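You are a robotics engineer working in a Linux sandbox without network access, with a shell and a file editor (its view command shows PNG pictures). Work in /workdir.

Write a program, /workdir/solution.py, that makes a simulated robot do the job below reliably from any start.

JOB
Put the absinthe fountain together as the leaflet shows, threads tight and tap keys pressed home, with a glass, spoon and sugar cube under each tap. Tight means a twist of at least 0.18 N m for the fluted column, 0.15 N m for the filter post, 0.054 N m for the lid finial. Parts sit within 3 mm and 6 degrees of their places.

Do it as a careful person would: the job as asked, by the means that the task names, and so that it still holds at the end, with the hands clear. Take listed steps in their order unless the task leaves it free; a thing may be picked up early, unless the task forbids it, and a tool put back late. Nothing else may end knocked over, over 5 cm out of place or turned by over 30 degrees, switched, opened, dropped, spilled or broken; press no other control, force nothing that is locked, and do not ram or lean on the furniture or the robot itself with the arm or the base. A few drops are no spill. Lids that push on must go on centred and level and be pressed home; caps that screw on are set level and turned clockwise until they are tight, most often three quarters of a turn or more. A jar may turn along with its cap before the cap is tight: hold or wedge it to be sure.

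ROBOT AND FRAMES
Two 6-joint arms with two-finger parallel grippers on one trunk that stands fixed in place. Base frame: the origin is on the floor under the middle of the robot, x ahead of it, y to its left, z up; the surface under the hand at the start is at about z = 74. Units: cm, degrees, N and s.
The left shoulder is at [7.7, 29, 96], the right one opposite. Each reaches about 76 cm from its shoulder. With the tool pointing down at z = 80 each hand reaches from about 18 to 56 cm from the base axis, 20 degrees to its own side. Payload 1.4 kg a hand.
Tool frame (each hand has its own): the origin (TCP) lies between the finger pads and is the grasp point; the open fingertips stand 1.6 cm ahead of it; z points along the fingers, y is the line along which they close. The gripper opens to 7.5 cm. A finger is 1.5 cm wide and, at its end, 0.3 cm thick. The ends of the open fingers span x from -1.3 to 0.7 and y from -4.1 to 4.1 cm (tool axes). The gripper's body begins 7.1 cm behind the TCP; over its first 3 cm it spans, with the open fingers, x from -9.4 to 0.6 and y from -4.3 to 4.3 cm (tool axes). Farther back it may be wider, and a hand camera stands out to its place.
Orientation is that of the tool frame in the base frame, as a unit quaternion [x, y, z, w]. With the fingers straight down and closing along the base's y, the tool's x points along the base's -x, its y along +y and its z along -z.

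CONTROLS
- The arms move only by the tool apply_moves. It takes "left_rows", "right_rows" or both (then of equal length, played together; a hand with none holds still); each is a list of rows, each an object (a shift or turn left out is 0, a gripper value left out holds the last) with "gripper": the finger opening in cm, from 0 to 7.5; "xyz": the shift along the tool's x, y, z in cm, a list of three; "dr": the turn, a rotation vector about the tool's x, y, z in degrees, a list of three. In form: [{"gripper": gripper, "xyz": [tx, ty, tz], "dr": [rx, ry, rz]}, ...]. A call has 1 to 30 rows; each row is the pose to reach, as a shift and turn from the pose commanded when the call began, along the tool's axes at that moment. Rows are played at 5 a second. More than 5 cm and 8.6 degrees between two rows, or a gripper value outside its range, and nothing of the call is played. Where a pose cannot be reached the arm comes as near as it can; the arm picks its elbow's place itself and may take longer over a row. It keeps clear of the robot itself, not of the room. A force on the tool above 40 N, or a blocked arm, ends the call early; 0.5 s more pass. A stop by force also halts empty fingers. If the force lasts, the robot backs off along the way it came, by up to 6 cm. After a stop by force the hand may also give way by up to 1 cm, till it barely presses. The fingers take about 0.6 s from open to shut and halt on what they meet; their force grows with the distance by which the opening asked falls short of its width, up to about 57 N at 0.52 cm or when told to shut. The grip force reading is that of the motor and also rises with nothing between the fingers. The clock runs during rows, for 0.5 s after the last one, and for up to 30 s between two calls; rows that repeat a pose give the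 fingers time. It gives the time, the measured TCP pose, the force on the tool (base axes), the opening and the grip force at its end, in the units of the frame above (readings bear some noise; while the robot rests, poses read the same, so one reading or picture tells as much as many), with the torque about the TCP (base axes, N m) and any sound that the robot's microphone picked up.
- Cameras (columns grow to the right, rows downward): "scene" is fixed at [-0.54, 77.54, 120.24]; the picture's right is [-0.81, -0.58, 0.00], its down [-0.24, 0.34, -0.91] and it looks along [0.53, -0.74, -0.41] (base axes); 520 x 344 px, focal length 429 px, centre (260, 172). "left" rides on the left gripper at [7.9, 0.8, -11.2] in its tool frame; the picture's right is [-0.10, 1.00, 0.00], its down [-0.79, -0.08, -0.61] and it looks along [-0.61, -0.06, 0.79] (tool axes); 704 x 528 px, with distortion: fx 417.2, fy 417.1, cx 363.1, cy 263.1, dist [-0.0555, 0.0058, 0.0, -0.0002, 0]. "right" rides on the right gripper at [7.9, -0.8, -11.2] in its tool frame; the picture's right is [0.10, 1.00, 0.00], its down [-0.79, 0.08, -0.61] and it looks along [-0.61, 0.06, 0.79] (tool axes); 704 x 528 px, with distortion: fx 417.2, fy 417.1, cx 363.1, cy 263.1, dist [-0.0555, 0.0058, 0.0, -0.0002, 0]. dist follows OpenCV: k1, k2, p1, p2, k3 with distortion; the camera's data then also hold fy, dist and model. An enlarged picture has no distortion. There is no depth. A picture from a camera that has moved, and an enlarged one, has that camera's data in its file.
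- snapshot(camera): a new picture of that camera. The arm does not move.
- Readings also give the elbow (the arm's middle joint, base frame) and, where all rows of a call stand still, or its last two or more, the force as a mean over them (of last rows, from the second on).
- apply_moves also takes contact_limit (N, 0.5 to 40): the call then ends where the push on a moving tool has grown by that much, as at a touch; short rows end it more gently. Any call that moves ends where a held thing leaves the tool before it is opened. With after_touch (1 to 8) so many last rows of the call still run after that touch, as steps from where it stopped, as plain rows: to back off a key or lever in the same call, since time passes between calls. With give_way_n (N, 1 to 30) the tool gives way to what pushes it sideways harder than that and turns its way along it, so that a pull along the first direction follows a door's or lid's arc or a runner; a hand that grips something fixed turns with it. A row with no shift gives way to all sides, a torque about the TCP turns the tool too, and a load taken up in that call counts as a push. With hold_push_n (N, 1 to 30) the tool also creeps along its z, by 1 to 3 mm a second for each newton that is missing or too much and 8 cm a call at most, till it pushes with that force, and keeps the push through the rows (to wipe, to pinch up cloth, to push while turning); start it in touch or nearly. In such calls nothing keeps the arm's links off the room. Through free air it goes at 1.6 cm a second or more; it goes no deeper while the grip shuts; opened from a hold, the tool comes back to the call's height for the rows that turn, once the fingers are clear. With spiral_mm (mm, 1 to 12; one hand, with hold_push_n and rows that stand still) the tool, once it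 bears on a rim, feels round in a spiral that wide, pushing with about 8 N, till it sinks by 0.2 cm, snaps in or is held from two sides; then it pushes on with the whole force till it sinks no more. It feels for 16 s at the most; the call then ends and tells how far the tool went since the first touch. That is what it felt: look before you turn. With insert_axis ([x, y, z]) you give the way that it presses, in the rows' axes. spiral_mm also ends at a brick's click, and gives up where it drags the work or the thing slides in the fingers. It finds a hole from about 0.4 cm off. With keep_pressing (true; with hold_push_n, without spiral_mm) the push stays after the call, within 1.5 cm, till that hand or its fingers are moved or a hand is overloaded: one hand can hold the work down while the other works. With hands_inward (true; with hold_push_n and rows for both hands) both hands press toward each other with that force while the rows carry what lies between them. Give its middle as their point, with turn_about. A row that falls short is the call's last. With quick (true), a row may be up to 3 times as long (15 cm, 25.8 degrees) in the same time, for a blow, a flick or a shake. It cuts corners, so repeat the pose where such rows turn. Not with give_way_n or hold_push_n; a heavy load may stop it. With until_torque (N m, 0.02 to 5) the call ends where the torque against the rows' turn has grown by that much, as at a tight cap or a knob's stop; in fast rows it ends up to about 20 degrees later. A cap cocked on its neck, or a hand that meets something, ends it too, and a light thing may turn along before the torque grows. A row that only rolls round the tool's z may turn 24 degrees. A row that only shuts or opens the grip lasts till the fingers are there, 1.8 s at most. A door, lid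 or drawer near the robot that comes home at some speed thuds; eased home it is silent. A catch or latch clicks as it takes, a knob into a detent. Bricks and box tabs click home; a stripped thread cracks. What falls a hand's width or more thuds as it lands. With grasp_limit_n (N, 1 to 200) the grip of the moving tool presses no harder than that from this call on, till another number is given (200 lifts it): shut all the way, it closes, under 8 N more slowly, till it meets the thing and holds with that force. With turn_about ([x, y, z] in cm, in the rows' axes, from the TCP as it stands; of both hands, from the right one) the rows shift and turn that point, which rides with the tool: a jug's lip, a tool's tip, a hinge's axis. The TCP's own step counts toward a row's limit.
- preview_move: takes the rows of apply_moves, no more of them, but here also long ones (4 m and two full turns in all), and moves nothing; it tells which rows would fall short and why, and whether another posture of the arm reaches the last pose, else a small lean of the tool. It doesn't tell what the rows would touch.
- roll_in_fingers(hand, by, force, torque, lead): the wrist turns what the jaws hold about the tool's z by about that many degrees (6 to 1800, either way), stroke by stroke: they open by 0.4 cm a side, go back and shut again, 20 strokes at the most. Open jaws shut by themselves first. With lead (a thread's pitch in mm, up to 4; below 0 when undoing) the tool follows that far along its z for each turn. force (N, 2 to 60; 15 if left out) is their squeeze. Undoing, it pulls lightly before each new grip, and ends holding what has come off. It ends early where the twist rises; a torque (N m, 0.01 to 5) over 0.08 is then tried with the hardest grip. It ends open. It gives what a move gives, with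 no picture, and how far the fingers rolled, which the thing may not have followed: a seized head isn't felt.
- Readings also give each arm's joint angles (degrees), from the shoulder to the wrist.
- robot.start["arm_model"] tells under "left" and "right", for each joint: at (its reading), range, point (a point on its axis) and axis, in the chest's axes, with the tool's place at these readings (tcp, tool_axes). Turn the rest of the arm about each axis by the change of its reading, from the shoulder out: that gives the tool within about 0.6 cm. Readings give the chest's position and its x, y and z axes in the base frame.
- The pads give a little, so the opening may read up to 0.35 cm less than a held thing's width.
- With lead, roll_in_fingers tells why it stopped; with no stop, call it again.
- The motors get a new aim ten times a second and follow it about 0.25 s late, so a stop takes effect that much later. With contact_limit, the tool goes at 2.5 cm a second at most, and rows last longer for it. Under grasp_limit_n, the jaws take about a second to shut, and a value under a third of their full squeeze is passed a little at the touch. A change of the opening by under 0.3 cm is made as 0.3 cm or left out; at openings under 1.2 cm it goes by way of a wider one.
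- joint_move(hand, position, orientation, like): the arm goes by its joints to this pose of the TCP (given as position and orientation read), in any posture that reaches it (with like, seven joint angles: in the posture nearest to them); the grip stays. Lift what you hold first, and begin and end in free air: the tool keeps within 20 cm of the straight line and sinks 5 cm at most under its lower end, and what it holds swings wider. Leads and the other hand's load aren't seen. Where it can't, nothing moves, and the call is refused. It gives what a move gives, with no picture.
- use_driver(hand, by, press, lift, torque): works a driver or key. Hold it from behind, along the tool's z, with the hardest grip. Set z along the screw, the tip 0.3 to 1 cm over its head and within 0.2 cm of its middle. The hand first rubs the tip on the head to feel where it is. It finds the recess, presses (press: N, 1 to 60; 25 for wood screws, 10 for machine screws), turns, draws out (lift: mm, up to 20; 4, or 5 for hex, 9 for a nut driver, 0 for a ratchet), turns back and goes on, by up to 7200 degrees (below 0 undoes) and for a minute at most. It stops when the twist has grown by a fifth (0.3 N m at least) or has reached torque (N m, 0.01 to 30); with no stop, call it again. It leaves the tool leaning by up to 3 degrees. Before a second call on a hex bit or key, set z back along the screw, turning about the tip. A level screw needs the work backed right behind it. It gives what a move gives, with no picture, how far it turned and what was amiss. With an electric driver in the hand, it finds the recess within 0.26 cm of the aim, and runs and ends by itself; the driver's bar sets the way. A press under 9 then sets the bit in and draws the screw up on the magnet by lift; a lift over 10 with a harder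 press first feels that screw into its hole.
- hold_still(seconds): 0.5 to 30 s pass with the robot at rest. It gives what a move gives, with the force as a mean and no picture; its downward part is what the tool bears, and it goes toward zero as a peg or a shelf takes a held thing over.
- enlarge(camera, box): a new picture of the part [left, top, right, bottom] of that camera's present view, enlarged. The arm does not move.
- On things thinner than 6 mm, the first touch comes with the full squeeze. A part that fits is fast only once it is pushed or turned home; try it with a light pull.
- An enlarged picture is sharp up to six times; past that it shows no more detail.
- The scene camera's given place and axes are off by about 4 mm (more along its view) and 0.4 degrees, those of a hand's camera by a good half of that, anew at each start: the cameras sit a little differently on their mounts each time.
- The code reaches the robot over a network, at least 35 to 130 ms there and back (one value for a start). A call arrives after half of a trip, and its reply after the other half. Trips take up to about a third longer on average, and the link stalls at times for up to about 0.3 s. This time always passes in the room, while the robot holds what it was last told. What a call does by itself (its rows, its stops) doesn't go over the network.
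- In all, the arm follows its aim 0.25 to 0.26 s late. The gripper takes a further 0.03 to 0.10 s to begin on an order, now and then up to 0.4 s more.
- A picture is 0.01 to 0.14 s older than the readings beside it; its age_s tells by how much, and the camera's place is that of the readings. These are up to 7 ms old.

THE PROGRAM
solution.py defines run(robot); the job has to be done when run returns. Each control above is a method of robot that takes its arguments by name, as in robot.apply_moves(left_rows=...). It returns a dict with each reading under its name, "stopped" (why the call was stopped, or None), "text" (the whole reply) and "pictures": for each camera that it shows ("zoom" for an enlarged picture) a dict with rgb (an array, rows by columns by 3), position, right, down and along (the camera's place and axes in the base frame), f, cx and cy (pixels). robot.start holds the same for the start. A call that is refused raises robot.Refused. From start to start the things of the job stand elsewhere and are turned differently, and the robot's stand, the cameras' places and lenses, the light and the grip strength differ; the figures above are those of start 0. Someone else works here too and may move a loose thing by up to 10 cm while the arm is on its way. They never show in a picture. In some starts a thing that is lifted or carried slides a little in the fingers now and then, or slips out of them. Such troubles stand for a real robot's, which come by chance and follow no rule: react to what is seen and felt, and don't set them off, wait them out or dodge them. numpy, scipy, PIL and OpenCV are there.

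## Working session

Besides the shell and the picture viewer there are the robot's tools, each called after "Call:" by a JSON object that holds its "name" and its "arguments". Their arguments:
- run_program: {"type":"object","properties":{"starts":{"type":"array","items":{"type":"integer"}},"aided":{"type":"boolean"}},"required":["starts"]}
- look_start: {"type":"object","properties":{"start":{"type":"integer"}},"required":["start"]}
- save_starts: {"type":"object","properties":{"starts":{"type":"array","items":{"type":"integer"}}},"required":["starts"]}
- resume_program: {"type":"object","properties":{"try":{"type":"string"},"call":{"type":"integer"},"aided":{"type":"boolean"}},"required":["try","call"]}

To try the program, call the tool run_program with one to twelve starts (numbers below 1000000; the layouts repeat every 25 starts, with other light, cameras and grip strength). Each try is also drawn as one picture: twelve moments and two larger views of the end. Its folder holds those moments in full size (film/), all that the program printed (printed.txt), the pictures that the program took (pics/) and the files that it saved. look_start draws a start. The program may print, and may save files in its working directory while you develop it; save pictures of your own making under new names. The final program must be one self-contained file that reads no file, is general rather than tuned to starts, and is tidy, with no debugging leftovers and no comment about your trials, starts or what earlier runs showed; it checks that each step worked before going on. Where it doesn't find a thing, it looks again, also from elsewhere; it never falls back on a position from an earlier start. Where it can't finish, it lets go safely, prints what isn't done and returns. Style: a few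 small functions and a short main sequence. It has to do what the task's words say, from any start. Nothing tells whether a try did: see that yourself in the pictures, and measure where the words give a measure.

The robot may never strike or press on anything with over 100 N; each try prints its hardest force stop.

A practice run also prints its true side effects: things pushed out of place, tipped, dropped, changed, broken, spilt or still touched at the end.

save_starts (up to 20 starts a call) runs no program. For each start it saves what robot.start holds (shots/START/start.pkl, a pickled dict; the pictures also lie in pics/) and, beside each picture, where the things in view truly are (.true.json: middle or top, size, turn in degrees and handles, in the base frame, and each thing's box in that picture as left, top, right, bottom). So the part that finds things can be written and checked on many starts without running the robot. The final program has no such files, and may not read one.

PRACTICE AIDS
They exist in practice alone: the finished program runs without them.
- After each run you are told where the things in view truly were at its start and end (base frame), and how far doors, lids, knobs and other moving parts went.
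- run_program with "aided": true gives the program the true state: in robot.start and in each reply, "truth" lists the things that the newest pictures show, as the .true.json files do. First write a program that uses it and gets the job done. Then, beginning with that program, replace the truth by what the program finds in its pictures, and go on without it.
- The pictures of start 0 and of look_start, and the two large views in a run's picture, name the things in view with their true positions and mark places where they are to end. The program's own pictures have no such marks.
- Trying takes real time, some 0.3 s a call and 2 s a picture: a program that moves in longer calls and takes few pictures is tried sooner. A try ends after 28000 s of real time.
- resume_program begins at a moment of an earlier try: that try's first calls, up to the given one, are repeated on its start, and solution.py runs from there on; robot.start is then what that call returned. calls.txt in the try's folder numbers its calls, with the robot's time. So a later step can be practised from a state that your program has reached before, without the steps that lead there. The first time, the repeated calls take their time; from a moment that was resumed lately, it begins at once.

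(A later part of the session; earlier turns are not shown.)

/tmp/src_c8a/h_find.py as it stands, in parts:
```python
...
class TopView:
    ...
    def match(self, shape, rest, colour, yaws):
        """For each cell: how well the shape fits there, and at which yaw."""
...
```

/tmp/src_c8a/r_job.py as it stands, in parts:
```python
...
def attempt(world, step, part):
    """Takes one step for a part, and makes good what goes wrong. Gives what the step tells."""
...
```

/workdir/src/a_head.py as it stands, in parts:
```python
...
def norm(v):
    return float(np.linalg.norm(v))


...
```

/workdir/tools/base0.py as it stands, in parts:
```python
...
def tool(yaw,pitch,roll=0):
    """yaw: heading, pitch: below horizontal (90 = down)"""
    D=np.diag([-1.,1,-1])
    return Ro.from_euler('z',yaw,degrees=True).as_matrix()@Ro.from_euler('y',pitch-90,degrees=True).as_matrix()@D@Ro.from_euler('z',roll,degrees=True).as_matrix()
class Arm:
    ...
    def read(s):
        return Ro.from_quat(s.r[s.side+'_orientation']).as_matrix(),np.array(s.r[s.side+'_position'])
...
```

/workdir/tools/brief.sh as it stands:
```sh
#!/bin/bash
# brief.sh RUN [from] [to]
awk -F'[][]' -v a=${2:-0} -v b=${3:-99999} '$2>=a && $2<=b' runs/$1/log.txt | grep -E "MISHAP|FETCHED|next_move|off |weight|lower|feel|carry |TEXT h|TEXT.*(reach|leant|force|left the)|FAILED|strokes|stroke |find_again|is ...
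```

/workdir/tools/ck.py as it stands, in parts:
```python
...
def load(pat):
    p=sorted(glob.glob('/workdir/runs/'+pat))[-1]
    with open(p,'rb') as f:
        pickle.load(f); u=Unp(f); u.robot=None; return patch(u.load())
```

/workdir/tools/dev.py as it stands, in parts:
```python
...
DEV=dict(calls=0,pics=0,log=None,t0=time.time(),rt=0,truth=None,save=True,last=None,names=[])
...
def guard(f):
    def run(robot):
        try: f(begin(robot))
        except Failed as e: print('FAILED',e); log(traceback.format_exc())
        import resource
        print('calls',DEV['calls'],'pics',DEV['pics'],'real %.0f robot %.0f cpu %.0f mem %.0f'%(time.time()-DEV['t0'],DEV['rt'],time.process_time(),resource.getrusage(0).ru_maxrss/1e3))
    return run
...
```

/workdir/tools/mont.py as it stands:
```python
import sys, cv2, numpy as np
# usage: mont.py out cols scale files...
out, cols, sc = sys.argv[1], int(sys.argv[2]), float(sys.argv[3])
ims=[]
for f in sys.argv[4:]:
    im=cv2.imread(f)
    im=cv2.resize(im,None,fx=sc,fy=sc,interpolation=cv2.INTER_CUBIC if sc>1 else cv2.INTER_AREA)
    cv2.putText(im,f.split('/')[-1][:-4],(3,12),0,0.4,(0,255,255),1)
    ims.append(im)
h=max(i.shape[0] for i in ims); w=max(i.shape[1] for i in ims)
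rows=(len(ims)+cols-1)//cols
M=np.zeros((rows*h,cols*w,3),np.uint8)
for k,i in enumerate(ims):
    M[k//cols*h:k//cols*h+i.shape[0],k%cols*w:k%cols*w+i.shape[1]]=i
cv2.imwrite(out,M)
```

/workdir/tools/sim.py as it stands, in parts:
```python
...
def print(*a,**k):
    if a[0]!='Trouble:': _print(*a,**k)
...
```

View /workdir/tmp/a.png

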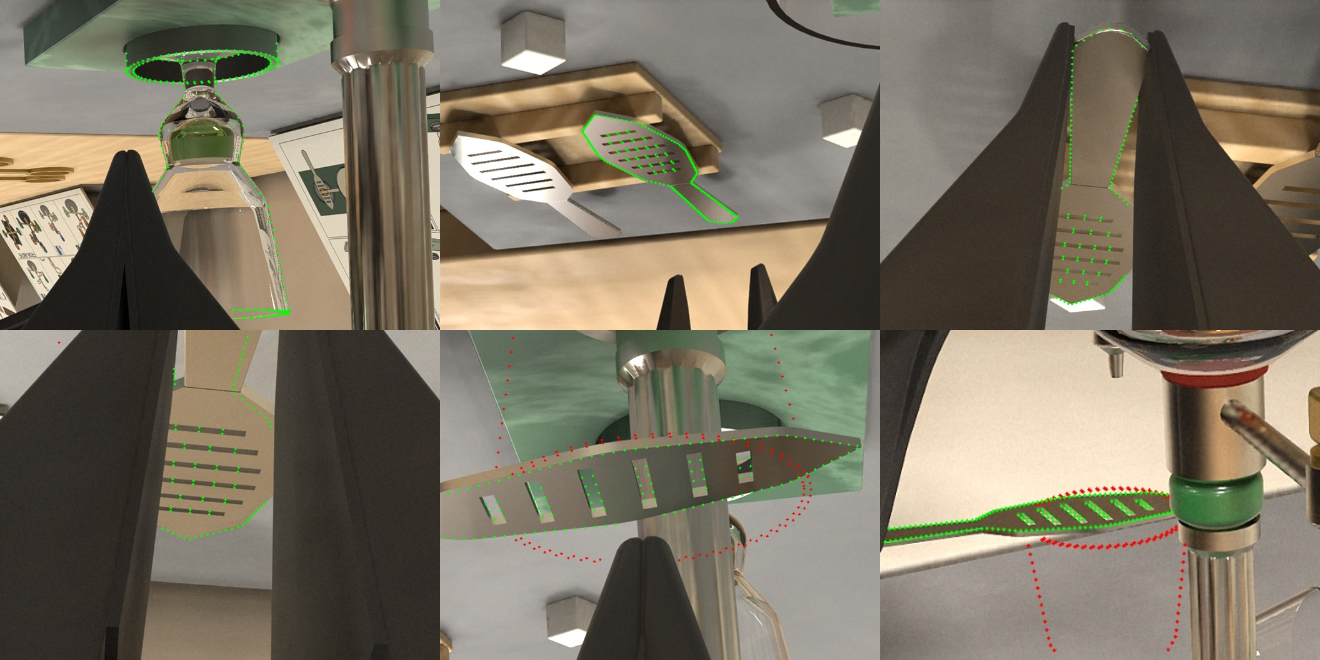

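```bash
cd /workdir && python3 - <<'E'
import re,glob,numpy as np
for f in sorted(glob.glob('runs/037_*/log.txt')):
    L=open(f).read().splitlines(); out=[]
    for l in L:
        m=re.match(r'\[(\d+)\] travel (\w+) to \[(.*?)\] miss \[(.*?)\] ([\d.]+)deg',l)
        if m and (np.linalg.norm(np.array(m[4].split(),float))>1 or float(m[5])>2): out.append('%s%s %s %s'%(m[1],m[2][0],np.array(m[4].split(),float).round(1),m[5]))
    print(f[5:15],'; '.join(out))
    # first look at the held thing after the carry
    kind=None; out=[]
    for l in L:
        m=re.match(r'\[(\d+)\] weight (\w+)',l)
        if m: kind=m[2]; continue
        if 'carry ' in l: kind=None
        m=re.match(r'\[(\d+)\]\s+see (\w+) (\w+) ([\d.]+) n=\d+ shift \[(.*?)\] turn ([\d.]+)',l)
        if m and m[3]==kind: out.append('%s %.2f/%s'%(kind[:4],np.linalg.norm(np.array(m[5].split(),float)),m[6])); kind=None
    print('   ',' '.join(out))
E
n=$(grep -m1 "MISHAP stopped" runs/037_start0/log.txt | awk -F'[][]' '{print $2}'); awk -F'[][]' -v n=$n '$2>=n-12 && $2<=n+12' runs/037_start0/log.txt | cut -c1-170 | grep -v "TRUTH"
```

```text
037_start0 413l [ 1.2 -0.2 -0.8] 2.0; 1084r [-0.4  0.9 -0.3] 1.9; 1136r [ 0.5 -0.6  0.6] 2.6; 1154r [ 0.1 -1.   0. ] 0.9; 1207l [ 0.8 -0.8 -0.3] 1.0; 1219r [ 0.5 -0.3  0.4] 2.1; 1221r [ 0.2 -0.5 -0.5] 2.5; 1225r [0.1 0.  0.2] 2.2; 1233r [ 0.4 -0.4 -0. ] 2.1; 1239r [-0.6 -1.2  0.2] 1.1; 1271r [ 0.6 -0.3  0.6] 2.6
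    foot 0.12/0.3 colu 0.13/0.1 glas 0.23/0.6 knop 0.08/1.6 cros 0.19/0.9 gask 0.03/0.1 bowl 0.10/1.0 post 0.15/0.2 post 0.09/1.0 lid 0.02/0.3 glas 0.29/0.4 fini 0.04/0.1 key 0.08/0.2 key 0.03/1.0 sauc 0.09/0.1 sauc 0.21/0.2 glas 0.03/1.0 glas 0.06/0.8 spoo 0.05/0.4 spoo 0.05/0.3 spoo 0.07/0.1 suga 0.05/3.1 suga 0.17/3.4
037_start1 292r [0.7 0.6 0.8] 0.7; 443l [ 0.2 -0.1  0.3] 2.7; 445l [-0.5  0.1  0.1] 2.3
    foot 0.05/0.3 colu 0.07/0.5 knop 0.14/0.3
037_start3 911r [-0.2 -0.4  0.3] 2.3; 945r [ 0.5 -0.2  0.9] 1.6; 948r [-1.1  0.1 -0.1] 0.9; 960r [ 0.2  0.6 -0.8] 1.0; 1017r [-0.4 -0.6  0.6] 2.3; 1063r [-0.   1.   0.3] 1.3
    foot 0.18/1.0 colu 0.10/0.2 knop 0.18/1.3 cros 0.06/0.6 gask 0.01/0.1 bowl 0.15/0.2 post 0.14/0.2 post 0.14/1.0 lid 0.03/0.9 fini 0.05/0.1 key 0.10/3.9 key 0.41/0.4 sauc 0.12/0.1 sauc 0.21/0.0 glas 0.05/0.6 glas 0.01/0.5 spoo 0.46/1.0 spoo 0.02/0.2 spoo 0.04/0.8 suga 0.33/1.7 suga 0.12/0.3
037_start5 614l [0.6 0.4 0.8] 3.5; 616l [-1.7  1.1 -0.3] 1.4; 635l [1.2 0.2 0.9] 1.7; 655l [-0.8  0.7 -0.2] 0.9; 701l [ 1.2  0.2 -0.8] 3.3; 739l [1.1 0.2 0.5] 2.2; 747l [-0.3  1.1 -0.6] 3.5; 752l [0.8 0.5 1. ] 3.5; 758l [-0.5  1.1 -0.6] 4.1; 804l [-0.4  1.2 -0.1] 3.1; 822l [ 0.1 -0.6 -0. ] 2.9; 835l [1.2 0.2 0.6] 0.9; 893l [ 0.4  0.3 -0.3] 3.0; 945l [-0.9  0.5  0. ] 2.4; 978l [ 1.6 -0.  -1.5] 3.2
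    foot 0.08/0.4 colu 0.06/0.3 knop 0.04/0.2 cros 0.03/1.2 gask 0.03/0.1 bowl 0.12/0.9 suga 0.28/1.0 post 0.31/0.1 post 0.26/2.0 lid 0.02/0.2 fini 0.04/0.1 key 0.11/1.5 key 0.04/0.2 sauc 0.12/0.2 sauc 0.29/0.6 glas 0.29/4.3 glas 0.03/0.6 spoo 0.40/4.2
037_start7 359l [ 0.4  0.6 -0.8] 0.8
    foot 0.04/0.2 colu 0.11/0.7 knop 0.05/0.1
037_start9 725l [1.6 1.2 1.2] 3.3; 730l [-0.5  0.7 -0.8] 3.1; 743l [-0.9  0.8  0.2] 1.1; 789l [0.8 0.7 0.9] 3.1; 790l [ 0.2  0.4 -1. ] 2.7; 810l [ 0.6 -0.1  0.6] 2.2; 814l [ 0.   1.  -0.4] 2.8; 855l [-0.3  0.3 -0.5] 2.6; 863l [-0.2  1.  -0.7] 3.0; 908l [-1.4  1.1  0.1] 1.1; 948l [1.2 1.1 0.8] 3.6; 949l [ 0.1  0.4 -0.6] 2.9; 965l [0.  0.  0.2] 2.1; 968l [-1.2  0.9  0.1] 1.3; 984l [-1.2 -1.1 -0.5] 1.1
    suga 0.38/0.9 foot 0.03/0.1 colu 0.03/0.3 knop 0.14/0.5 cros 0.07/2.8 gask 0.01/0.0 bowl 0.03/0.9 post 0.77/2.8 post 1.05/0.1 post 0.09/0.3 lid 0.02/0.4 fini 0.08/0.2 key 0.03/0.8 key 0.01/0.7
[207] grip left (3.59,) -> 3.59 0.0N
[208] slide left miss [ 0.02 -0.31  0.1 ] 0.2deg (0.7,) F[ 2.8 -0.9 -0.7]
[208] off column [-0.08  0.14 -0.   -0.01 -0.02  0.06]
[209] CHECKPOINT columndone
[209] next_move knop left fit pitch 44 merit -2.1 to goal
[210] travel right to [ 49.35  -3.46 100.79] miss [ 0.12 -0.17 -0.19] 0.5deg
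[210] detour need 2.0 3
[212] travel left to [63.29  4.88 78.73] miss [0.06 0.   0.23] 0.5deg
[213]   see left knop 0.70 n=108 shift [-0.01 -0.    0.55] turn 0.1
[214] slide left miss [0.07 0.17 0.04] 0.6deg (1.0,) F[-7.   2.2  1.3]
[215]   see left knop 0.56 n=108 shift [ 0.15 -0.02  0.01] turn 0.2
[216] slide left miss [ 1.33 -0.4   2.95] 4.2deg (1.0,) F[-10.1   4.    3.1]
[217] TEXT stopped in row 5 (left hand): the force on the tool passed its limit at 40 N (the readings are from after the stop); the commanded pose is now the measured one
[217] slide FAILED stopped in row 5 (left hand): the force on the tool passed its limit at 40 N (the readings are from after the stop); the commanded pose is now the meas
[217] carry FAILED stopped in row 5 (left hand): the force on the tool passed its limit at 40 N (the readings are from after the stop); the commanded pose is now the meas
[217] MISHAP stopped in row 5 (left hand): the force on the tool passed its limit at 40 N (the readings are from after the stop); the commanded pose is now the measured o
[219] grip left (5.2,) -> 5.19 0.1N
[220] slide left miss [-0.61 -0.44 -1.  ] 2.6deg (0.7,) F[12.1 -2.9  0.9]
[220] next_move knop left fit pitch 44 merit -2.6 to goal
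[221] travel right to [ 46.58  -2.09 100.79] miss [ 0.21 -0.34  0.06] 0.2deg
[222] travel left to [63.48  4.64 78.7 ] miss [-0.32  0.21 -0.89] 0.7deg
[223]   see left knop 0.69 n=108 shift [-0.06  0.01  0.17] turn 0.1
[224] slide left miss [ 0.14  0.36 -0.18] 0.3deg (1.0,) F[-11.9   3.    1.5]
[225] slide left miss [ 0.14 -0.22  0.29] 0.6deg (1.0,) F[-5.8  1.7  0.5]
[226] slide left miss [-0.06 -0.16  0.04] 0.3deg (1.0,) F[-5.8  1.2  1.3]
[227]   see left knop 0.70 n=108 shift [ 0.06 -0.05  0.12] turn 0.0
[227] slide FAILED a place is out of reach
[227] carry FAILED a place is out of reach
[227] MISHAP a place is out of reach ['attempt', 'mount', 'mount', 'carry', 'pick', 'pick', 'reach_for', 'settle', 'glide', 'glide', 'slide']
[229] grip left (5.2,) -> 5.19 0.1N
```

```bash
cd /workdir && tools/brief.sh 037_start9 700 1001 | cut -c1-1500; cat tmp/cy.py; python3 tmp/cy.py 037_start9; python3 tmp/cy.py 037_start5
```

```text
[700] CK finialdone
[700] next_move key left grab pitch 60 merit -4.1 to [36.72 13.25 75.01]|[712] weight key 1.27 in hand off [-1.52 -0.25 -0.44 -0.1 -0.22 0.06]|[720] carry FAILED the key may have rolled|[720] MISHAP the key may have rolled ['attempt', 'mount', 'mount', 'carry', 'deliver']|[737] seek key [36.7 13.03 75.01] 0.53 5|[741] is_there key True [36.72 13.19 75.02]|[741] find_again key at [36.72 13.19 75.02] lean 103|[741] next_move key left fit pitch 18 merit -0.8 to goal|[754] weight key 1.08 in hand off [-0.64 0.08 -0.49 -0.05 -0.33 -0.12]|[779] 0.50 () got 0.31 [-0.04 0.01]|[780] 0.50 (0.7, 0.4) got 0.05 [0.11 0.16]|[782] TEXT heard: thud|[785] carry FAILED the key is not where it should be|[785] MISHAP the key is not where it should be ['attempt', 'mount', 'mount', 'carry', 'deliver', 'confirm']|[793] is_there key False [53.31 13.12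 92.72]|[803] seek key [44.13 0.46 75.01] 0.27 5|[809] is_there key False [43.18 1.32 74.8 ]|[809] seek key [41.74 5.88 75.01] 0.14 5|[815] is_there key False [41.74 5.88 75.01]|[817] travel FAILED a place is out of reach|[836] travel FAILED a place is out of reach|[853] seek key [28.98 22.78 75.01] 0.20 18|[858] is_there key False [28.98 22.78 75.01]|[858] seek key [40.83 1.8 75.01] 0.19 18|[864] is_there key False [40.83 1.8 75.01]|[864] travel FAILED a place is out of reach|[883] travel FAILED a place is out of reach|[891] travel FAILED a place is out of reach|[900] seek key [33.62 26.02 75.01] 0.29 17|[905] is_there key True [32.3 26.48 75. ]|[905] 
exec(open('/workdir/tools/lib.py').read())
for run in sys.argv[1:]:
  out=[]
  for f in sorted(glob.glob(f'runs/{run}/ov/*.pkl')):
    d=pickle.load(open(f,'rb')); k,T,sc,oth,arms=d['fits'][-1]; al=oth+[(k,T)]
    X=[T for k,T in al if k=='crosspiece'][0]; P=[T for k,T in al if k=='plinth'][0]; R=inv(P)@X
    if norm(R[:2,3])>.5 or abs(R[2,3]-16.2)>.3: continue
    p=Picture(dict(rgb=cv2.imdecode(d['jpg'],1),f=d['f'],cx=d['centre'][0]+.5,cy=d['centre'][1]+.5,dist=d['warp']),None)
    fit=Fit(p,SHAPES['crosspiece'],X,np.diag(np.square([.2,.2,3,.05,.05,.05])),[(SHAPES[k],T) for k,T in al if k!='crosspiece'])
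    if fit.score>.4 and fit.weight[2,2]>1: out.append('%s:%.1f'%(f[-8:-4],wrap(heading((inv(P)@fit.pose)[:3,0]),180)))
  print(run,' '.join(out))
037_start9 0296:3.5 0297:3.5 0313:4.3 0314:3.4 0315:3.6 0321:4.2 0322:3.4 0328:5.3 0329:3.1 0345:3.4 0346:3.3 0353:3.3 0360:3.4 0433:6.9 0441:7.0 0446:6.9 0457:3.8 0460:3.0 0476:3.4 0490:2.8 0504:3.2 0532:2.8 0546:1.1 0757:6.4 0763:8.1 0770:7.9 0777:7.6 0784:6.6 0791:-3.7 0793:-4.4 0923:4.1 0931:-3.8 0936:-3.8 0943:0.9 0950:-3.3 0952:-4.5
037_start5 0247:1.4 0248:1.0 0262:0.4 0263:0.7 0264:1.1 0270:0.2 0271:0.9 0277:1.1 0278:0.8 0296:1.4 0297:0.8 0298:1.0 0304:1.1 0305:0.7 0309:1.1 0310:1.6 0365:0.9 0374:3.0 0382:3.3 0389:-0.5 0411:1.8 0422:1.4 0433:1.8 0444:1.9 0455:1.5 0466:0.4 0489:0.2 0497:0.2 0669:-3.7 0676:-3.9 0683:-3.7 0686:-3.7 0697:-5.0 0705:-7.6 0706:-3.8 0709:-6.9 0715:-7.6 0716:-3.8 0773:-0.6 0781:-2.7 0788:-2.2 0797:-1.5 0805:1.2 0806:-4.7 0809:-1.1 0817:-0.2 0818:-4.8
```

```bash
cd /workdir && for s in 0 3 5 9; do echo "== $s"; tools/brief.sh 037_start$s | grep -E "CK (columndone|postdone|finialdone)" | cut -c1-900; done; python3 tmp/cy.py 037_start0 037_start3
```

```text
== 0
[151] plan_strokes left pitch 44 arc [312 174]|0:0.52|0:0.48|0:0.43|0:0.36|0:0.31|0:0.26|0:0.22|0:0.18|0:0.13|0:0.11|1:0.08|1:0.06|[208] off column [-0.08 0.14 -0. -0.01 -0.02 0.06]|[209] CK columndone
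[455] plan_strokes left pitch 46 arc [294 192]|0:0.68|0:0.64|0:0.61|0:0.59|0:0.56|0:0.52|0:0.49|0:0.45|0:0.42|0:0.43|0:0.39|0:0.36|0:0.32|0:0.29|0:0.25|0:0.21|0:0.17|0:0.14|0:0.11|0:0.07|0:0.04|1:0.03|1:0.04|[552] off post [-0.24 -0.01 0. -0.01 -0.03 0.04]|[553] CK postdone
[685] plan_strokes right pitch 8 arc [ 0 -102]|0:0.29|0:0.26|0:0.23|0:0.20|0:0.17|0:0.14|0:0.12|0:0.09|0:0.06|0:0.03|0:0.00|0:0.00|0:0.00|1:0.00|1:0.01|[752] off finial [-0.02 -0.08 0. 0.02 -0. 0.01]|[753] CK finialdone
== 3
[153] plan_strokes right pitch 44 arc [ 6 -132]|0:0.54|0:0.49|0:0.44|0:0.35|0:0.31|0:0.26|0:0.19|0:0.14|0:0.09|0:0.03|1:0.00|1:0.03|[211] off column [-0.15 0.06 -0. 0.01 -0.05 0.03]|[212] CK columndone
[423] plan_strokes right pitch 48 arc [348 246]|0:0.71|0:0.68|0:0.64|0:0.62|0:0.58|0:0.55|0:0.52|0:0.49|0:0.45|0:0.42|0:0.38|0:0.35|0:0.32|0:0.29|0:0.25|0:0.22|0:0.18|0:0.14|0:0.14|0:0.10|0:0.07|1:0.05|1:0.04|[520] off post [ 0.04 -0.19 -0. 0.02 -0. 0.04]|[521] CK postdone
[594] plan_strokes right pitch 22 arc [360 234]|0:0.28|0:0.24|0:0.21|0:0.18|0:0.15|0:0.11|0:0.07|0:0.03|0:0.00|1:0.01|1:0.00|[648] off finial [-0.2 -0.02 0. 0.01 -0. 0. ]|[649] CK finialdone
== 5
[130] plan_strokes left pitch 42 arc [300 162]|0:0.48|0:0.44|0:0.39|0:0.36|0:0.32|0:0.27|0:0.20|0:0.15|0:0.11|0:0.07|1:0.04|1:0.02|[189] off column [-0.09 -0.03 0. 0.01 -0.01 0.03]|[190] CK columndone
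[391] plan_strokes left pitch 46 arc [294 168]|0:0.70|0:0.65|0:0.61|0:0.57|0:0.52|0:0.48|0:0.43|0:0.39|0:0.35|0:0.32|0:0.27|0:0.23|0:0.19|0:0.15|0:0.10|0:0.06|0:0.02|1:0.01|1:0.00|[473] off post [-0.19 -0.12 -0. 0. -0.02 0. ]|[474] CK postdone
[536] plan_strokes left pitch 22 arc [294 168]|0:0.28|0:0.24|0:0.21|0:0.16|0:0.12|0:0.09|0:0.06|0:0.02|0:0.00|0:0.00|1:0.00|0:-0.02|0:-0.02|1:-0.02|0:0.00|1:0.00|1:0.00|[611] off finial [-0.16 -0.08 0. 0.01 0.01 0.01]|[612] CK finialdone
== 9
[135] plan_strokes left pitch 42 arc [312 174]|0:0.51|0:0.46|0:0.41|0:0.33|0:0.29|0:0.24|0:0.21|0:0.16|0:0.11|0:0.08|1:0.05|1:0.06|[192] off column [ 0. 0.08 0. 0.02 -0.01 0.06]|[193] CK columndone
[455] plan_strokes left pitch 44 arc [288 198]|0:0.69|0:0.66|0:0.63|0:0.60|0:0.55|0:0.52|0:0.49|0:0.46|0:0.43|0:0.40|0:0.36|0:0.33|0:0.31|0:0.28|0:0.25|0:0.21|0:0.18|0:0.15|0:0.12|0:0.09|0:0.06|0:0.03|0:0.00|1:0.00|1:-0.02|[553] off post [ 0.1 0.03 0. -0.01 0.01 -0.02]|[554] CK postdone
[620] plan_strokes left pitch 18 arc [300 180]|0:0.28|0:0.25|0:0.22|0:0.17|0:0.14|0:0.10|0:0.07|0:0.04|0:0.01|1:0.00|0:-0.02|1:-0.02|0:0.00|1:0.00|0:-0.01|1:-0.01|1:0.00|[699] off finial [-0.1 -0.26 -0. -0. -0.01 0. ]|[700] CK finialdone
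037_start0 0325:1.5 0342:0.7 0343:1.4 0344:1.4 0349:1.0 0350:1.4 0356:0.9 0357:1.4 0365:1.5 0366:1.4 0380:0.5 0381:1.5 0382:1.5 0387:0.8 0388:0.8 0440:1.7 0446:3.4 0460:1.0 0474:2.3 0485:2.7 0496:2.4 0507:2.5 0518:2.5 0529:2.7 0540:2.0 0545:1.7 0773:-0.8 0790:3.8 0798:0.4 0802:1.8 0808:2.7 0809:0.7 0828:-0.5 0830:-2.9 0836:-1.6 0843:-1.6 0844:-2.8 0846:-0.9 0857:1.4 0862:-0.3 0863:-0.2 0865:-0.1 0871:-0.1 0872:-0.2 1036:-0.8 1052:-0.6 1087:-0.5 1113:1.8
037_start3 0311:1.5 0327:1.5 0328:1.1 0329:1.2 0334:1.4 0335:1.1 0341:2.2 0342:1.0 0347:1.1 0358:1.3 0359:1.0 0360:1.0 0362:2.6 0363:1.0 0369:1.8 0370:-2.5 0399:0.3 0410:4.4 0411:1.1 0415:4.2 0422:1.3 0429:1.3 0442:0.3 0453:0.6 0464:0.2 0475:0.2 0486:0.2 0497:0.4 0508:0.1 0513:1.2 0667:-0.0 0668:0.7 0669:1.0 0673:0.9 0680:-0.8 0681:0.8 0688:-0.9 0689:0.6 0692:-1.9 0698:0.4 0699:0.5 0760:1.7 0761:1.3 0768:1.9 0769:1.3 0775:3.8 0776:1.8 0783:2.4 0784:1.7 0787:1.8 0793:1.9 0794:1.7 0963:1.6 0982:1.3 0995:1.3 1013:1.0 1033:3.1 1048:1.1 1066:1.0 1102:-2.2 1110:2.9 1113:3.0 1120:0.9
```

```bash
cd /workdir && awk -F'[][]' '$2>=755 && $2<=785' runs/037_start9/log.txt | grep "see\|align" | cut -c1-110; cd runs/037_start9; python3 ../../tools/mont.py /workdir/tmp/a.png 3 0.62 ov/0756.jpg ov/0757.jpg ov/0758.jpg ov/0776.jpg ov/0777.jpg ov/0784.jpg
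```

```text
[757]   see left crosspiece 0.44 n=76 shift [-0.01 -0.08 -0.09] turn 2.4
[757]   see left key 0.74 n=125 shift [ 0.01  0.01 -0.03] turn 0.8
[758]   see right crosspiece 0.23 n=118 shift [-0.01  0.08  0.05] turn 0.6
[758]   see right key 0.36 n=88 shift [-0.12 -0.1  -0.05] turn 0.4
[759]   see scene crosspiece 0.19 n=204 shift [-0.   -0.03  0.01] turn 0.6
[759]   see scene key 0.21 n=98 shift [-0.03  0.03  0.01] turn 0.2
[763]   see left crosspiece 0.45 n=76 shift [-0.11 -0.01 -0.08] turn 0.4
[763]   see left key 0.77 n=131 shift [ 0.    0.01 -0.03] turn 0.1
[764]   see right crosspiece 0.25 n=111 shift [ 0.04 -0.02  0.01] turn 0.5
[764]   see right key 0.29 n=85 shift [-0.08  0.01  0.01] turn 0.3
[770]   see left crosspiece 0.43 n=76 shift [-0.08  0.   -0.05] turn 0.1
[770]   see left key 0.76 n=134 shift [ 0.    0.   -0.02] turn 0.1
[771]   see right crosspiece 0.26 n=110 shift [ 0.03 -0.02  0.  ] turn 0.3
[771]   see right key 0.21 n=85 shift [-0.01  0.03  0.02] turn 0.4
[777]   see left crosspiece 0.46 n=77 shift [-0.01 -0.02 -0.03] turn 0.2
[777]   see left key 0.77 n=142 shift [ 0.    0.   -0.01] turn 0.1
[778]   see right crosspiece 0.25 n=110 shift [ 0.02 -0.02 -0.  ] turn 0.2
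[778]   see right key 0.23 n=88 shift [-0.05 -0.03 -0.02] turn 0.2
[778] align [ 0.06 -0.1  -0.13  0.01  0.01 -0.08]
[784]   see left crosspiece 0.63 n=40 shift [-0.07  0.03 -0.02] turn 0.6
[784]   see left key 0.16 n=121 shift [-0.04 -0.37 -0.07] turn 0.3
[785]   see right crosspiece 0.26 n=81 shift [ 0.02 -0.02 -0.  ] turn 0.9
[785]   see right key 0.15 n=116 shift [-0.75  0.33  0.17] turn 2.0[ WARN:0@0.007] global loadsave.cpp:275 findDecoder imread_('ov/0756.jpg'): can't open/read file: check file path/integrity
Traceback (most recent call last):
  File "/workdir/runs/037_start9/../../tools/mont.py", line 7, in <module>
    im=cv2.resize(im,None,fx=sc,fy=sc,interpolation=cv2.INTER_CUBIC if sc>1 else cv2.INTER_AREA)
cv2.error: OpenCV(4.12.0) /io/opencv/modules/imgproc/src/resize.cpp:4208: error: (-215:Assertion failed) !ssize.empty() in function 'resize'
```

View /workdir/tmp/a.png

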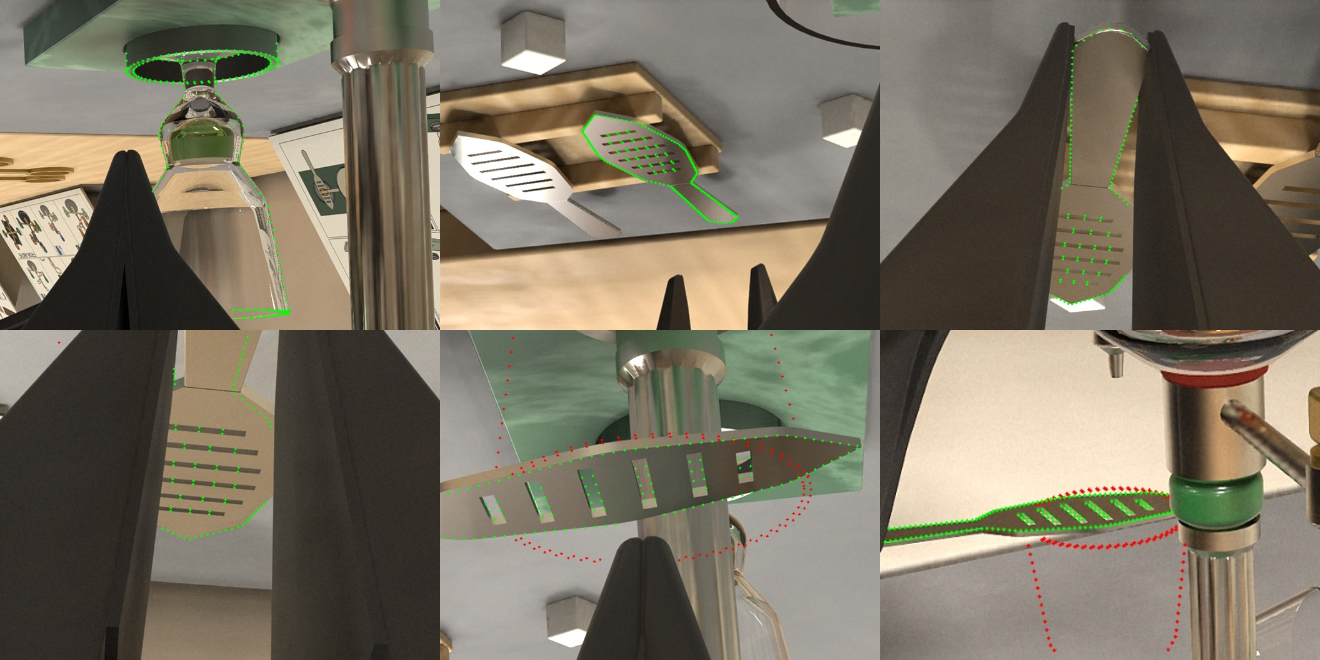

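```bash
cd /workdir/runs/037_start9; python3 ../../tools/mont.py /workdir/tmp/a.png 3 0.62 ov/0757.jpg ov/0758.jpg ov/0759.jpg ov/0777.jpg ov/0778.jpg ov/0784.jpg
```

```text
(no output)
```

View /workdir/tmp/a.png

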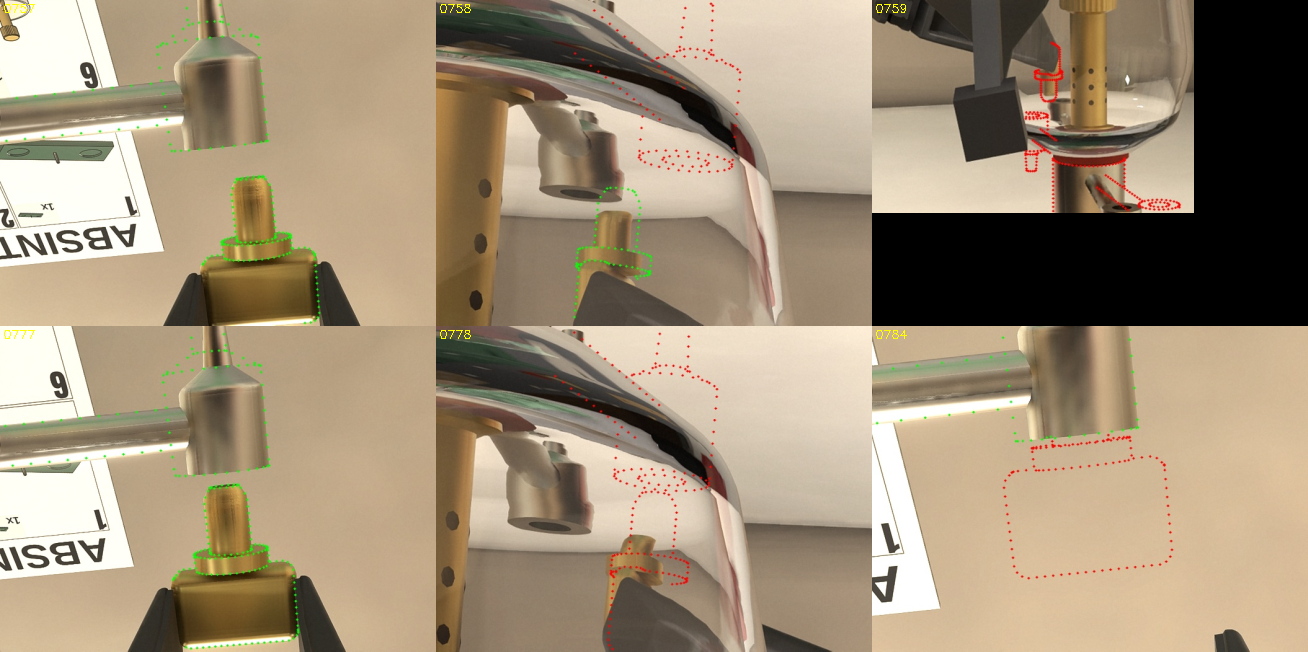

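```bash
cd /workdir
cat > tools/trace_j.py <<'E'
_follow=Arm.follow
def follow(arm,path,*a,**k):
    b=arm.bias.copy(); q0=arm.tool.angles.copy()
    try: return _follow(arm,path,*a,**k)
    finally:
        with open('joints.txt','a') as f: print(DEV['calls'],arm.name,len(path),*np.r_[q0,path[max(0,len(path)-4)],path[-1],arm.tool.angles,arm.command,arm.tool.read,b].round(3),file=f)
Arm.follow=follow
E
cat > solution.py <<'E'
exec(open('/workdir/tools/dev.py').read())
def f(w):
    attempt(w,mount,w.loose[0])
run=guard(f)
E
```

```text
(no output)
```

Call:
{"name": "resume_program", "arguments": {"try": "037_start0", "call": 209, "aided": true}}

```text
start 0: the program ran to its end; ended at 526 s after 55 calls; force stops 0; side effects: none; picture: runs/038_start0/film.png
truly, at the start (base frame, cm): marble plinth middle [54.0, 7.0, 76.5], turned -90.0 degrees; bell foot middle [43.0, 9.7, 75.1], turned 174.0 degrees; green knop middle [65.6, 1.1, 74.8], turned 30.0 degrees; tap crosspiece middle [33.5, 8.0, 75.5], turned 76.0 degrees; rubber gasket middle [42.3, -1.2, 75.6], turned -101.0 degrees; fountain bowl middle [69.8, 25.1, 78.5], turned 88.0 degrees; domed lid middle [48.4, 39.9, 76.2], turned 90.0 degrees; pewter saucer middle [37.9, -9.8, 74.7], turned 92.0 degrees; absinthe glass middle [61.0, -21.5, 79.2], turned 178.0 degrees; slotted spoon middle [34.7, -26.3, 75.6], turned -86.0 degrees; sugar cube middle [44.7, 15.4, 74.7], turned 108.0 degrees; pewter saucer middle [70.6, -23.9, 74.7], turned -114.0 degrees; absinthe glass middle [68.4, -6.5, 79.2], turned 103.0 degrees; slotted spoon middle [40.1, -25.9, 75.6], turned -86.0 degrees; sugar cube middle [66.1, 11.7, 74.7], turned -121.0 degrees; fluted column middle [37.0, 41.2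, 84.6], turned -90.0 degrees
truly, at the end (base frame, cm): marble plinth middle [54.0, 7.0, 76.5], turned -90.0 degrees; bell foot middle [54.0, 7.0, 76.7], turned 169.0 degrees; green knop middle [53.9, 6.9, 89.4], turned 82.0 degrees; tap crosspiece middle [33.5, 8.0, 75.5], turned 76.0 degrees; rubber gasket middle [42.3, -1.2, 75.6], turned -101.0 degrees; fountain bowl middle [69.8, 25.1, 78.5], turned 88.0 degrees; domed lid middle [48.4, 39.9, 76.2], turned 90.0 degrees; pewter saucer middle [37.9, -9.8, 74.7], turned 92.0 degrees; absinthe glass middle [61.0, -21.5, 79.2], turned 178.0 degrees; slotted spoon middle [34.7, -26.3, 75.6], turned -86.0 degrees; sugar cube middle [44.7, 15.4, 74.7], turned 108.0 degrees; pewter saucer middle [70.6, -23.9, 74.7], turned -114.0 degrees; absinthe glass middle [68.4, -6.5, 79.2], turned 103.0 degrees; slotted spoon middle [40.1, -25.9, 75.6], turned -86.0 degrees; sugar cube middle [66.1, 11.7, 74.7], turned -121.0 degrees; fluted column middle [54.0, 7.0, 86.6], turned -146.0 degrees
resumed 037_start0/ck_columndone_209.pkl
calls 264 pics 17 real 464 robot 107 cpu 3 mem 134
```

```bash
cd /workdir; cat > tools/jt.py <<'E'
import sys,numpy as np
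np.set_printoptions(precision=1,suppress=True,linewidth=200,floatmode='fixed')
for l in open(f'/workdir/runs/{sys.argv[1]}/joints.txt'):
    p=l.split(); q0,qm,want,got,cmd,read,b=np.array(p[3:],float).reshape(7,6)
    if int(sys.argv[2])<=int(p[0])<=int(sys.argv[3]) and abs(want-got).max()>=float(sys.argv[4]): print(p[0],p[1][0],p[2],'want',want.round(),'err',want-got,'cmd-read',cmd-read,'bias',b)
E
r=$(ls runs | tail -1); echo $r; grep -v "see" runs/$r/log.txt | head -20 | cut -c1-130; python3 tools/jt.py $r 0 225 0
```

```text
038_start0
[209] next_move knop left fit pitch 44 merit -2.1 to goal
[210] travel right to [ 49.35  -3.46 100.79] miss [ 0.12 -0.2  -0.28] 0.7deg
[210] detour need 2.0 3
[212] travel left to [63.29  4.88 78.73] miss [0.02 0.03 0.16] 0.6deg
[214] slide left miss [-0.06  0.18 -0.05] 0.4deg (1.0,) F[-12.5   4.2   0.5]
[216] slide left miss [ 0.92 -0.2   1.87] 3.0deg (1.0,) F[-14.7   5.6   3. ]
[217] slide left miss [-0.07  0.   -0.28] 0.3deg (1.0,) F[4.  0.3 0. ]
[218] slide left miss [-0.09  0.01 -0.23] 0.3deg (1.0,) F[-3.2  1.   1.6]
[219] grip left (0, 15) -> 3.04 10.8N
[220] grip left (0,) -> 3.04 10.8N
[221] slide left miss [-0.79  0.29 -1.07] 2.3deg (0.5,) F[10.4 -3.  -2.5]
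[222] weight knop 2.31 in hand off [-0.04 -0.5   0.12  0.28 -0.26  0.31]
[222] detour need 1.2 4
[224] travel left to [52.08  8.   97.46] miss [ 0.51 -0.33 -0.17] 0.8deg
[228] slide left miss [-0.11 -0.22 -0.14] 0.4deg (1.0,) F[ 1.9 -1.7  0.9]
[229] slide left miss [ 0.   -0.11 -0.06] 0.1deg (1.0,) F[ 2.3 -1.6 -0.4]
[230] slide left miss [-0.06  0.06 -0.13] 0.4deg (1.0,) F[ 8.7 -4.2  1.2]
[231] slide left miss [ 0.02  0.05 -0.1 ] 0.2deg (1.0,) F[ 2.9 -1.5 -0.3]
[232] slide left miss [-0.03 -0.02 -0.1 ] 0.2deg (1.0,) F[ 0.7 -0.1 -0.7]
[235] slide left miss [-0.01  0.01 -0.06] 0.1deg (1.0,) F[-2.1  1.3 -2.9]
210 r 10 want [ 22.0  26.0  78.0  37.0  50.0 -38.0] err [ 0.2 -0.5  0.5 -0.7 -0.2  0.3] cmd-read [-0.0 -0.1  0.1  0.0 -0.2  0.2] bias [-0.2  0.0 -0.2  0.5 -0.1 -0.3]
211 l 8 want [ 24.0   8.0 107.0   5.0  85.0  -3.0] err [-0.2  0.1 -0.1 -0.2 -0.2  0.1] cmd-read [-0.2 -0.3 -0.0 -0.4 -0.5 -0.1] bias [ 0.1  0.0  0.0 -0.0 -0.1 -0.4]
212 l 30 want [ 18.0  71.0  46.0  28.0  59.0 -36.0] err [ 0.0  0.8 -1.5  1.3  0.1  0.1] cmd-read [ 0.3  1.2 -1.7  1.4  0.1 -0.2] bias [ 0.1  0.0  0.0 -0.0 -0.1 -0.4]
214 l 4 want [ 19.0  76.0  39.0  30.0  59.0 -35.0] err [ 0.1  0.0  0.0 -0.4 -0.1  0.0] cmd-read [ 0.1  1.0 -1.5  0.8 -0.0 -0.2] bias [ 0.1  0.6 -1.3  1.0 -0.1 -0.4]
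216 l 4 want [ 20.0  84.0  26.0  34.0  60.0 -34.0] err [ 0.1  2.3 -1.9  2.5  0.0  0.1] cmd-read [ 0.4  3.4 -3.4  3.5  0.1 -0.1] bias [ 0.1  0.6 -1.3  0.8 -0.1 -0.4]
217 l 4 want [ 20.0  84.0  26.0  34.0  60.0 -34.0] err [-0.0 -0.4  0.1  0.0  0.0 -0.2] cmd-read [ 0.3  2.8 -3.0  3.3 -0.1 -0.4] bias [ 0.2  2.8 -3.0  3.1 -0.1 -0.4]
218 l 2 want [ 20.0  84.0  26.0  34.0  60.0 -34.0] err [-0.0 -0.3  0.1 -0.1  0.1  0.3] cmd-read [ 0.2  1.9 -2.5  3.0  0.0 -0.3] bias [ 0.2  2.6 -2.9  3.1 -0.1 -0.4]
221 l 4 want [ 20.0  83.0  26.0  36.0  60.0 -34.0] err [-0.0 -0.8  0.1 -1.7 -0.0  0.1] cmd-read [ 0.2  1.3 -3.0  1.4 -0.2 -0.3] bias [ 0.2  2.5 -2.9  3.0 -0.1 -0.3]
224 l 39 want [26.0 22.0 90.0 23.0 93.0  4.0] err [-0.2 -2.0  2.8 -1.7 -0.3 -0.2] cmd-read [-0.2  0.3 -0.3 -0.1 -0.6 -0.7] bias [ 0.2  2.0 -2.8  1.5 -0.1 -0.3]
```

```bash
cd /workdir
cat tools/ck.py; cat > tmp/b1.py <<'E'
exec(open('/workdir/tools/ck.py').read())
np.set_printoptions(precision=1,suppress=True,linewidth=200)
for f in sorted(glob.glob('runs/037_start5/ck_*.pkl'),key=lambda f:int(f[:-4].split('_')[-1]))[8:]:
    w=load(f[5:]); a=w.arms[0]; print(f[19:-4],a.tool.read.round(),'bias',a.bias,'cmd-read',a.command-a.tool.read)
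E
python3 tmp/b1.py; grep "travel left" runs/037_start5/log.txt | awk -F'[][]' '$2>530 && $2<830' | cut -c1-100
```

```text
exec(open('/workdir/tools/dev.py').read())
DEV['log']=sys.stdout
def load(pat):
    p=sorted(glob.glob('/workdir/runs/'+pat))[-1]
    with open(p,'rb') as f:
        pickle.load(f); u=Unp(f); u.robot=None; return patch(u.load())
post_338 [-31. -12. 102.  76.  90. -18.] bias [-0.1  0.5 -0.1 -0.3 -0.2 -0.5] cmd-read [-0.4  0.4 -0.1 -0.3 -0.2 -0.9]
post_360 [  7.  28. 142. -62.  91.  -7.] bias [-0.1  0.7 -0.7 -0.2 -0.6 -0.3] cmd-read [-0.2  0.3 -0.3 -0.5 -0.9 -0.5]
post_391 [39. 22. 63. 57. 97.  1.] bias [ 0.1  0.3 -0.8  0.4 -0.1 -0.5] cmd-read [ 0.1  0.9 -1.2  0.8 -0.2 -0.6]
postdone_474 [ 38.  13.  81.  39.  88. -11.] bias [ 0.2  0.1 -0.3  0.2  0.  -0.2] cmd-read [ 0.   0.5 -0.6  0.6 -0.1 -0.1]
lid_506 [37.  4. 87. 39. 91. -7.] bias [-0.   0.2 -0.4  0.7 -0.2 -0.3] cmd-read [ 0.  -0.1 -0.6  0.7 -0.2 -0.3]
finial_536 [ 38. -15. 125. -10.  92.  -7.] bias [-0.1 -0.1 -0.2  0.6 -0.1 -0.3] cmd-read [-0.  -0.5  0.   1.  -0.2 -0.3]
finialdone_612 [ 36. -10. 112.  10.  85.  -7.] bias [ 0.1 -1.2  1.2 -1.9  0.9  0.7] cmd-read [ 0.1 -1.8  1.6 -2.   0.8  0.3]
key_699 [ 48.  -4. 152. -49. 140.   3.] bias [ 0.3  1.  -0.2 -3.2  1.2 -0.1] cmd-read [ 0.6  0.8  0.  -3.3  1.6  0.1]
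keydone_717 [ -4.   9. 104.  51.  42. -82.] bias [-0.5 -1.7  2.3 -3.2 -1.3  1.2] cmd-read [-0.5 -1.6  2.5 -3.2 -1.7  1.2]
key_799 [ 20.  -5. 115.  31.  50. -48.] bias [-0.4 -1.6  1.8 -3.5 -0.   1.3] cmd-read [-0.4 -2.1  2.1 -3.8 -0.3  1.4]
keydone_819 [ 69.  43. 117. -71. 148. -94.] bias [-0.6  0.8 -2.4 -2.9  0.3 -2.2] cmd-read [-0.5  0.5 -2.1 -3.3  0.7 -2.3]
saucer_850 [ 36.  19. 149. -45. 109.   6.] bias [ 0.3  0.8 -1.1 -2.3  0.8  1. ] cmd-read [ 0.3  0.6 -0.7 -2.2  0.9  1.2]
saucer_892 [ 60.   6. 103.  45. 103.  21.] bias [ 0.3 -0.3  0.1 -2.2  0.9  0.6] cmd-read [ 0.2 -0.9  0.6 -2.2  1.   0.7]
glass_941 [  -9.   29.   95.   62.   54. -110.] bias [-0.2 -0.8  1.  -2.2 -1.5  0.7] cmd-read [-0.2 -0.7  1.2 -1.9 -1.9  0.7]
glass_977 [ 31.   4. 154. -29.  66. -25.] bias [ 0.7  0.7  0.8 -5.   0.9  1.3] cmd-read [ 0.8  1.2  0.8 -5.4  1.3  1.7]
[538] travel left to [ 38.96   3.99 108.7 ] miss [-0.05  0.11 -0.04] 0.4deg
[614] travel left to [ 24.  42. 103.] miss [0.6  0.44 0.77] 3.5deg
[616] travel left to [45.74 34.63 79.56] miss [-1.71  1.14 -0.34] 1.4deg
[625] travel left to [47.7  29.94 78.07] miss [-0.1  -0.15 -0.27] 0.5deg
[635] travel left to [ 24.  42. 103.] miss [1.17 0.15 0.91] 1.7deg
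[640] travel left to [42.   22.83 99.12] miss [-0.47  0.71 -0.14] 1.6deg
[642] travel left to [23.14 29.17 98.3 ] miss [-0.03  0.03 -0.08] 0.9deg
[644] travel left to [40.83 36.   99.12] miss [ 0.08 -0.14  0.15] 0.7deg
[646] travel left to [29.84 46.99 98.3 ] miss [ 0.23 -0.15  0.7 ] 1.3deg
[648] travel left to [ 24.  42. 103.] miss [-0.03  0.01 -0.14] 0.5deg
[652] travel left to [39.02 29.39 99.66] miss [-0.32  0.31 -0.46] 1.7deg
[655] travel left to [48.77 27.72 79.31] miss [-0.8   0.69 -0.2 ] 0.9deg
[668] travel left to [40.52 11.03 96.1 ] miss [ 0.12 -0.43  0.21] 2.0deg
[701] travel left to [39.21 22.27 97.38] miss [ 1.25  0.2  -0.81] 3.3deg
[739] travel left to [ 24.  42. 103.] miss [1.1  0.16 0.47] 2.2deg
[747] travel left to [16.61  3.68 99.08] miss [-0.29  1.13 -0.64] 3.5deg
[749] travel left to [25.96  4.51 99.08] miss [ 0.06 -0.1  -0.11] 0.6deg
[752] travel left to [ 24.  42. 103.] miss [0.82 0.53 1.04] 3.5deg
[758] travel left to [18.48  4.66 99.69] miss [-0.46  1.13 -0.64] 4.1deg
[760] travel left to [ 35.45   9.89 100.  ] miss [-0.1  -0.08  0.02] 1.3deg
[804] travel left to [37.43 -7.77 93.36] miss [-0.4   1.21 -0.08] 3.1deg
[822] travel left to [ 41.94 -19.29  78.9 ] miss [ 0.09 -0.62 -0.05] 2.9deg
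```

```bash
cd /workdir && grep -h "TEXT" runs/037_start*/log.txt | sed -E 's/^\[[0-9]+\] //; s/[0-9.]+/N/g' | sort | uniq -c | sort -rn | cut -c1-260; python3 - <<'E'
import pickle
d=pickle.load(open('/workdir/shots/0/start.pkl','rb')); print([k for k in d])
E
grep -n "TEXT stopped" runs/037_start5/log.txt | cut -c1-200
```

```text
     23 TEXT stopped in row N (left hand): the torque grew by the amount asked; the commanded pose is now the measured one
     10 TEXT stopped in row N (right hand): the torque grew by the amount asked; the commanded pose is now the measured one
      6 TEXT heard: snap
      3 TEXT heard: thud
      2 TEXT stopped in row N (left hand): the held thing left the tool; the commanded pose is now the measured one
      2 TEXT stopped in row N (left hand): the force on the tool passed its limit at N N (the readings are from after the stop); the commanded pose is now the measured one
      1 TEXT stopped in row N (right hand): the held thing left the tool; the commanded pose is now the measured one
      1 TEXT left hand out of reach, approached as far as the arm can: row N (row N: the arm would meet the robot's body; short by N cm and N degrees)
['stopped', 'text', 'time_s', 'left_position', 'left_orientation', 'left_ft_force', 'left_torque', 'left_grip_width', 'left_grasp_force', 'left_joint angles', 'left_elbow', 'right_position', 'right_orientation', 'right_ft_force', 'right_torque', 'right_grip_width', 'right_grasp_force', 'right_joint angles', 'right_elbow', 'chest position', 'chest axes', 'pictures', 'arm_model']
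172:[179] TEXT stopped in row 13 (left hand): the torque grew by the amount asked; the commanded pose is now the measured one
178:[184] TEXT stopped in row 3 (left hand): the torque grew by the amount asked; the commanded pose is now the measured one
495:[463] TEXT stopped in row 6 (left hand): the torque grew by the amount asked; the commanded pose is now the measured one
501:[468] TEXT stopped in row 3 (left hand): the torque grew by the amount asked; the commanded pose is now the measured one
623:[583] TEXT stopped in row 10 (left hand): the torque grew by the amount asked; the commanded pose is now the measured one
629:[593] TEXT stopped in row 11 (left hand): the torque grew by the amount asked; the commanded pose is now the measured one
636:[601] TEXT stopped in row 4 (left hand): the torque grew by the amount asked; the commanded pose is now the measured one
642:[606] TEXT stopped in row 3 (left hand): the torque grew by the amount asked; the commanded pose is now the measured one
```

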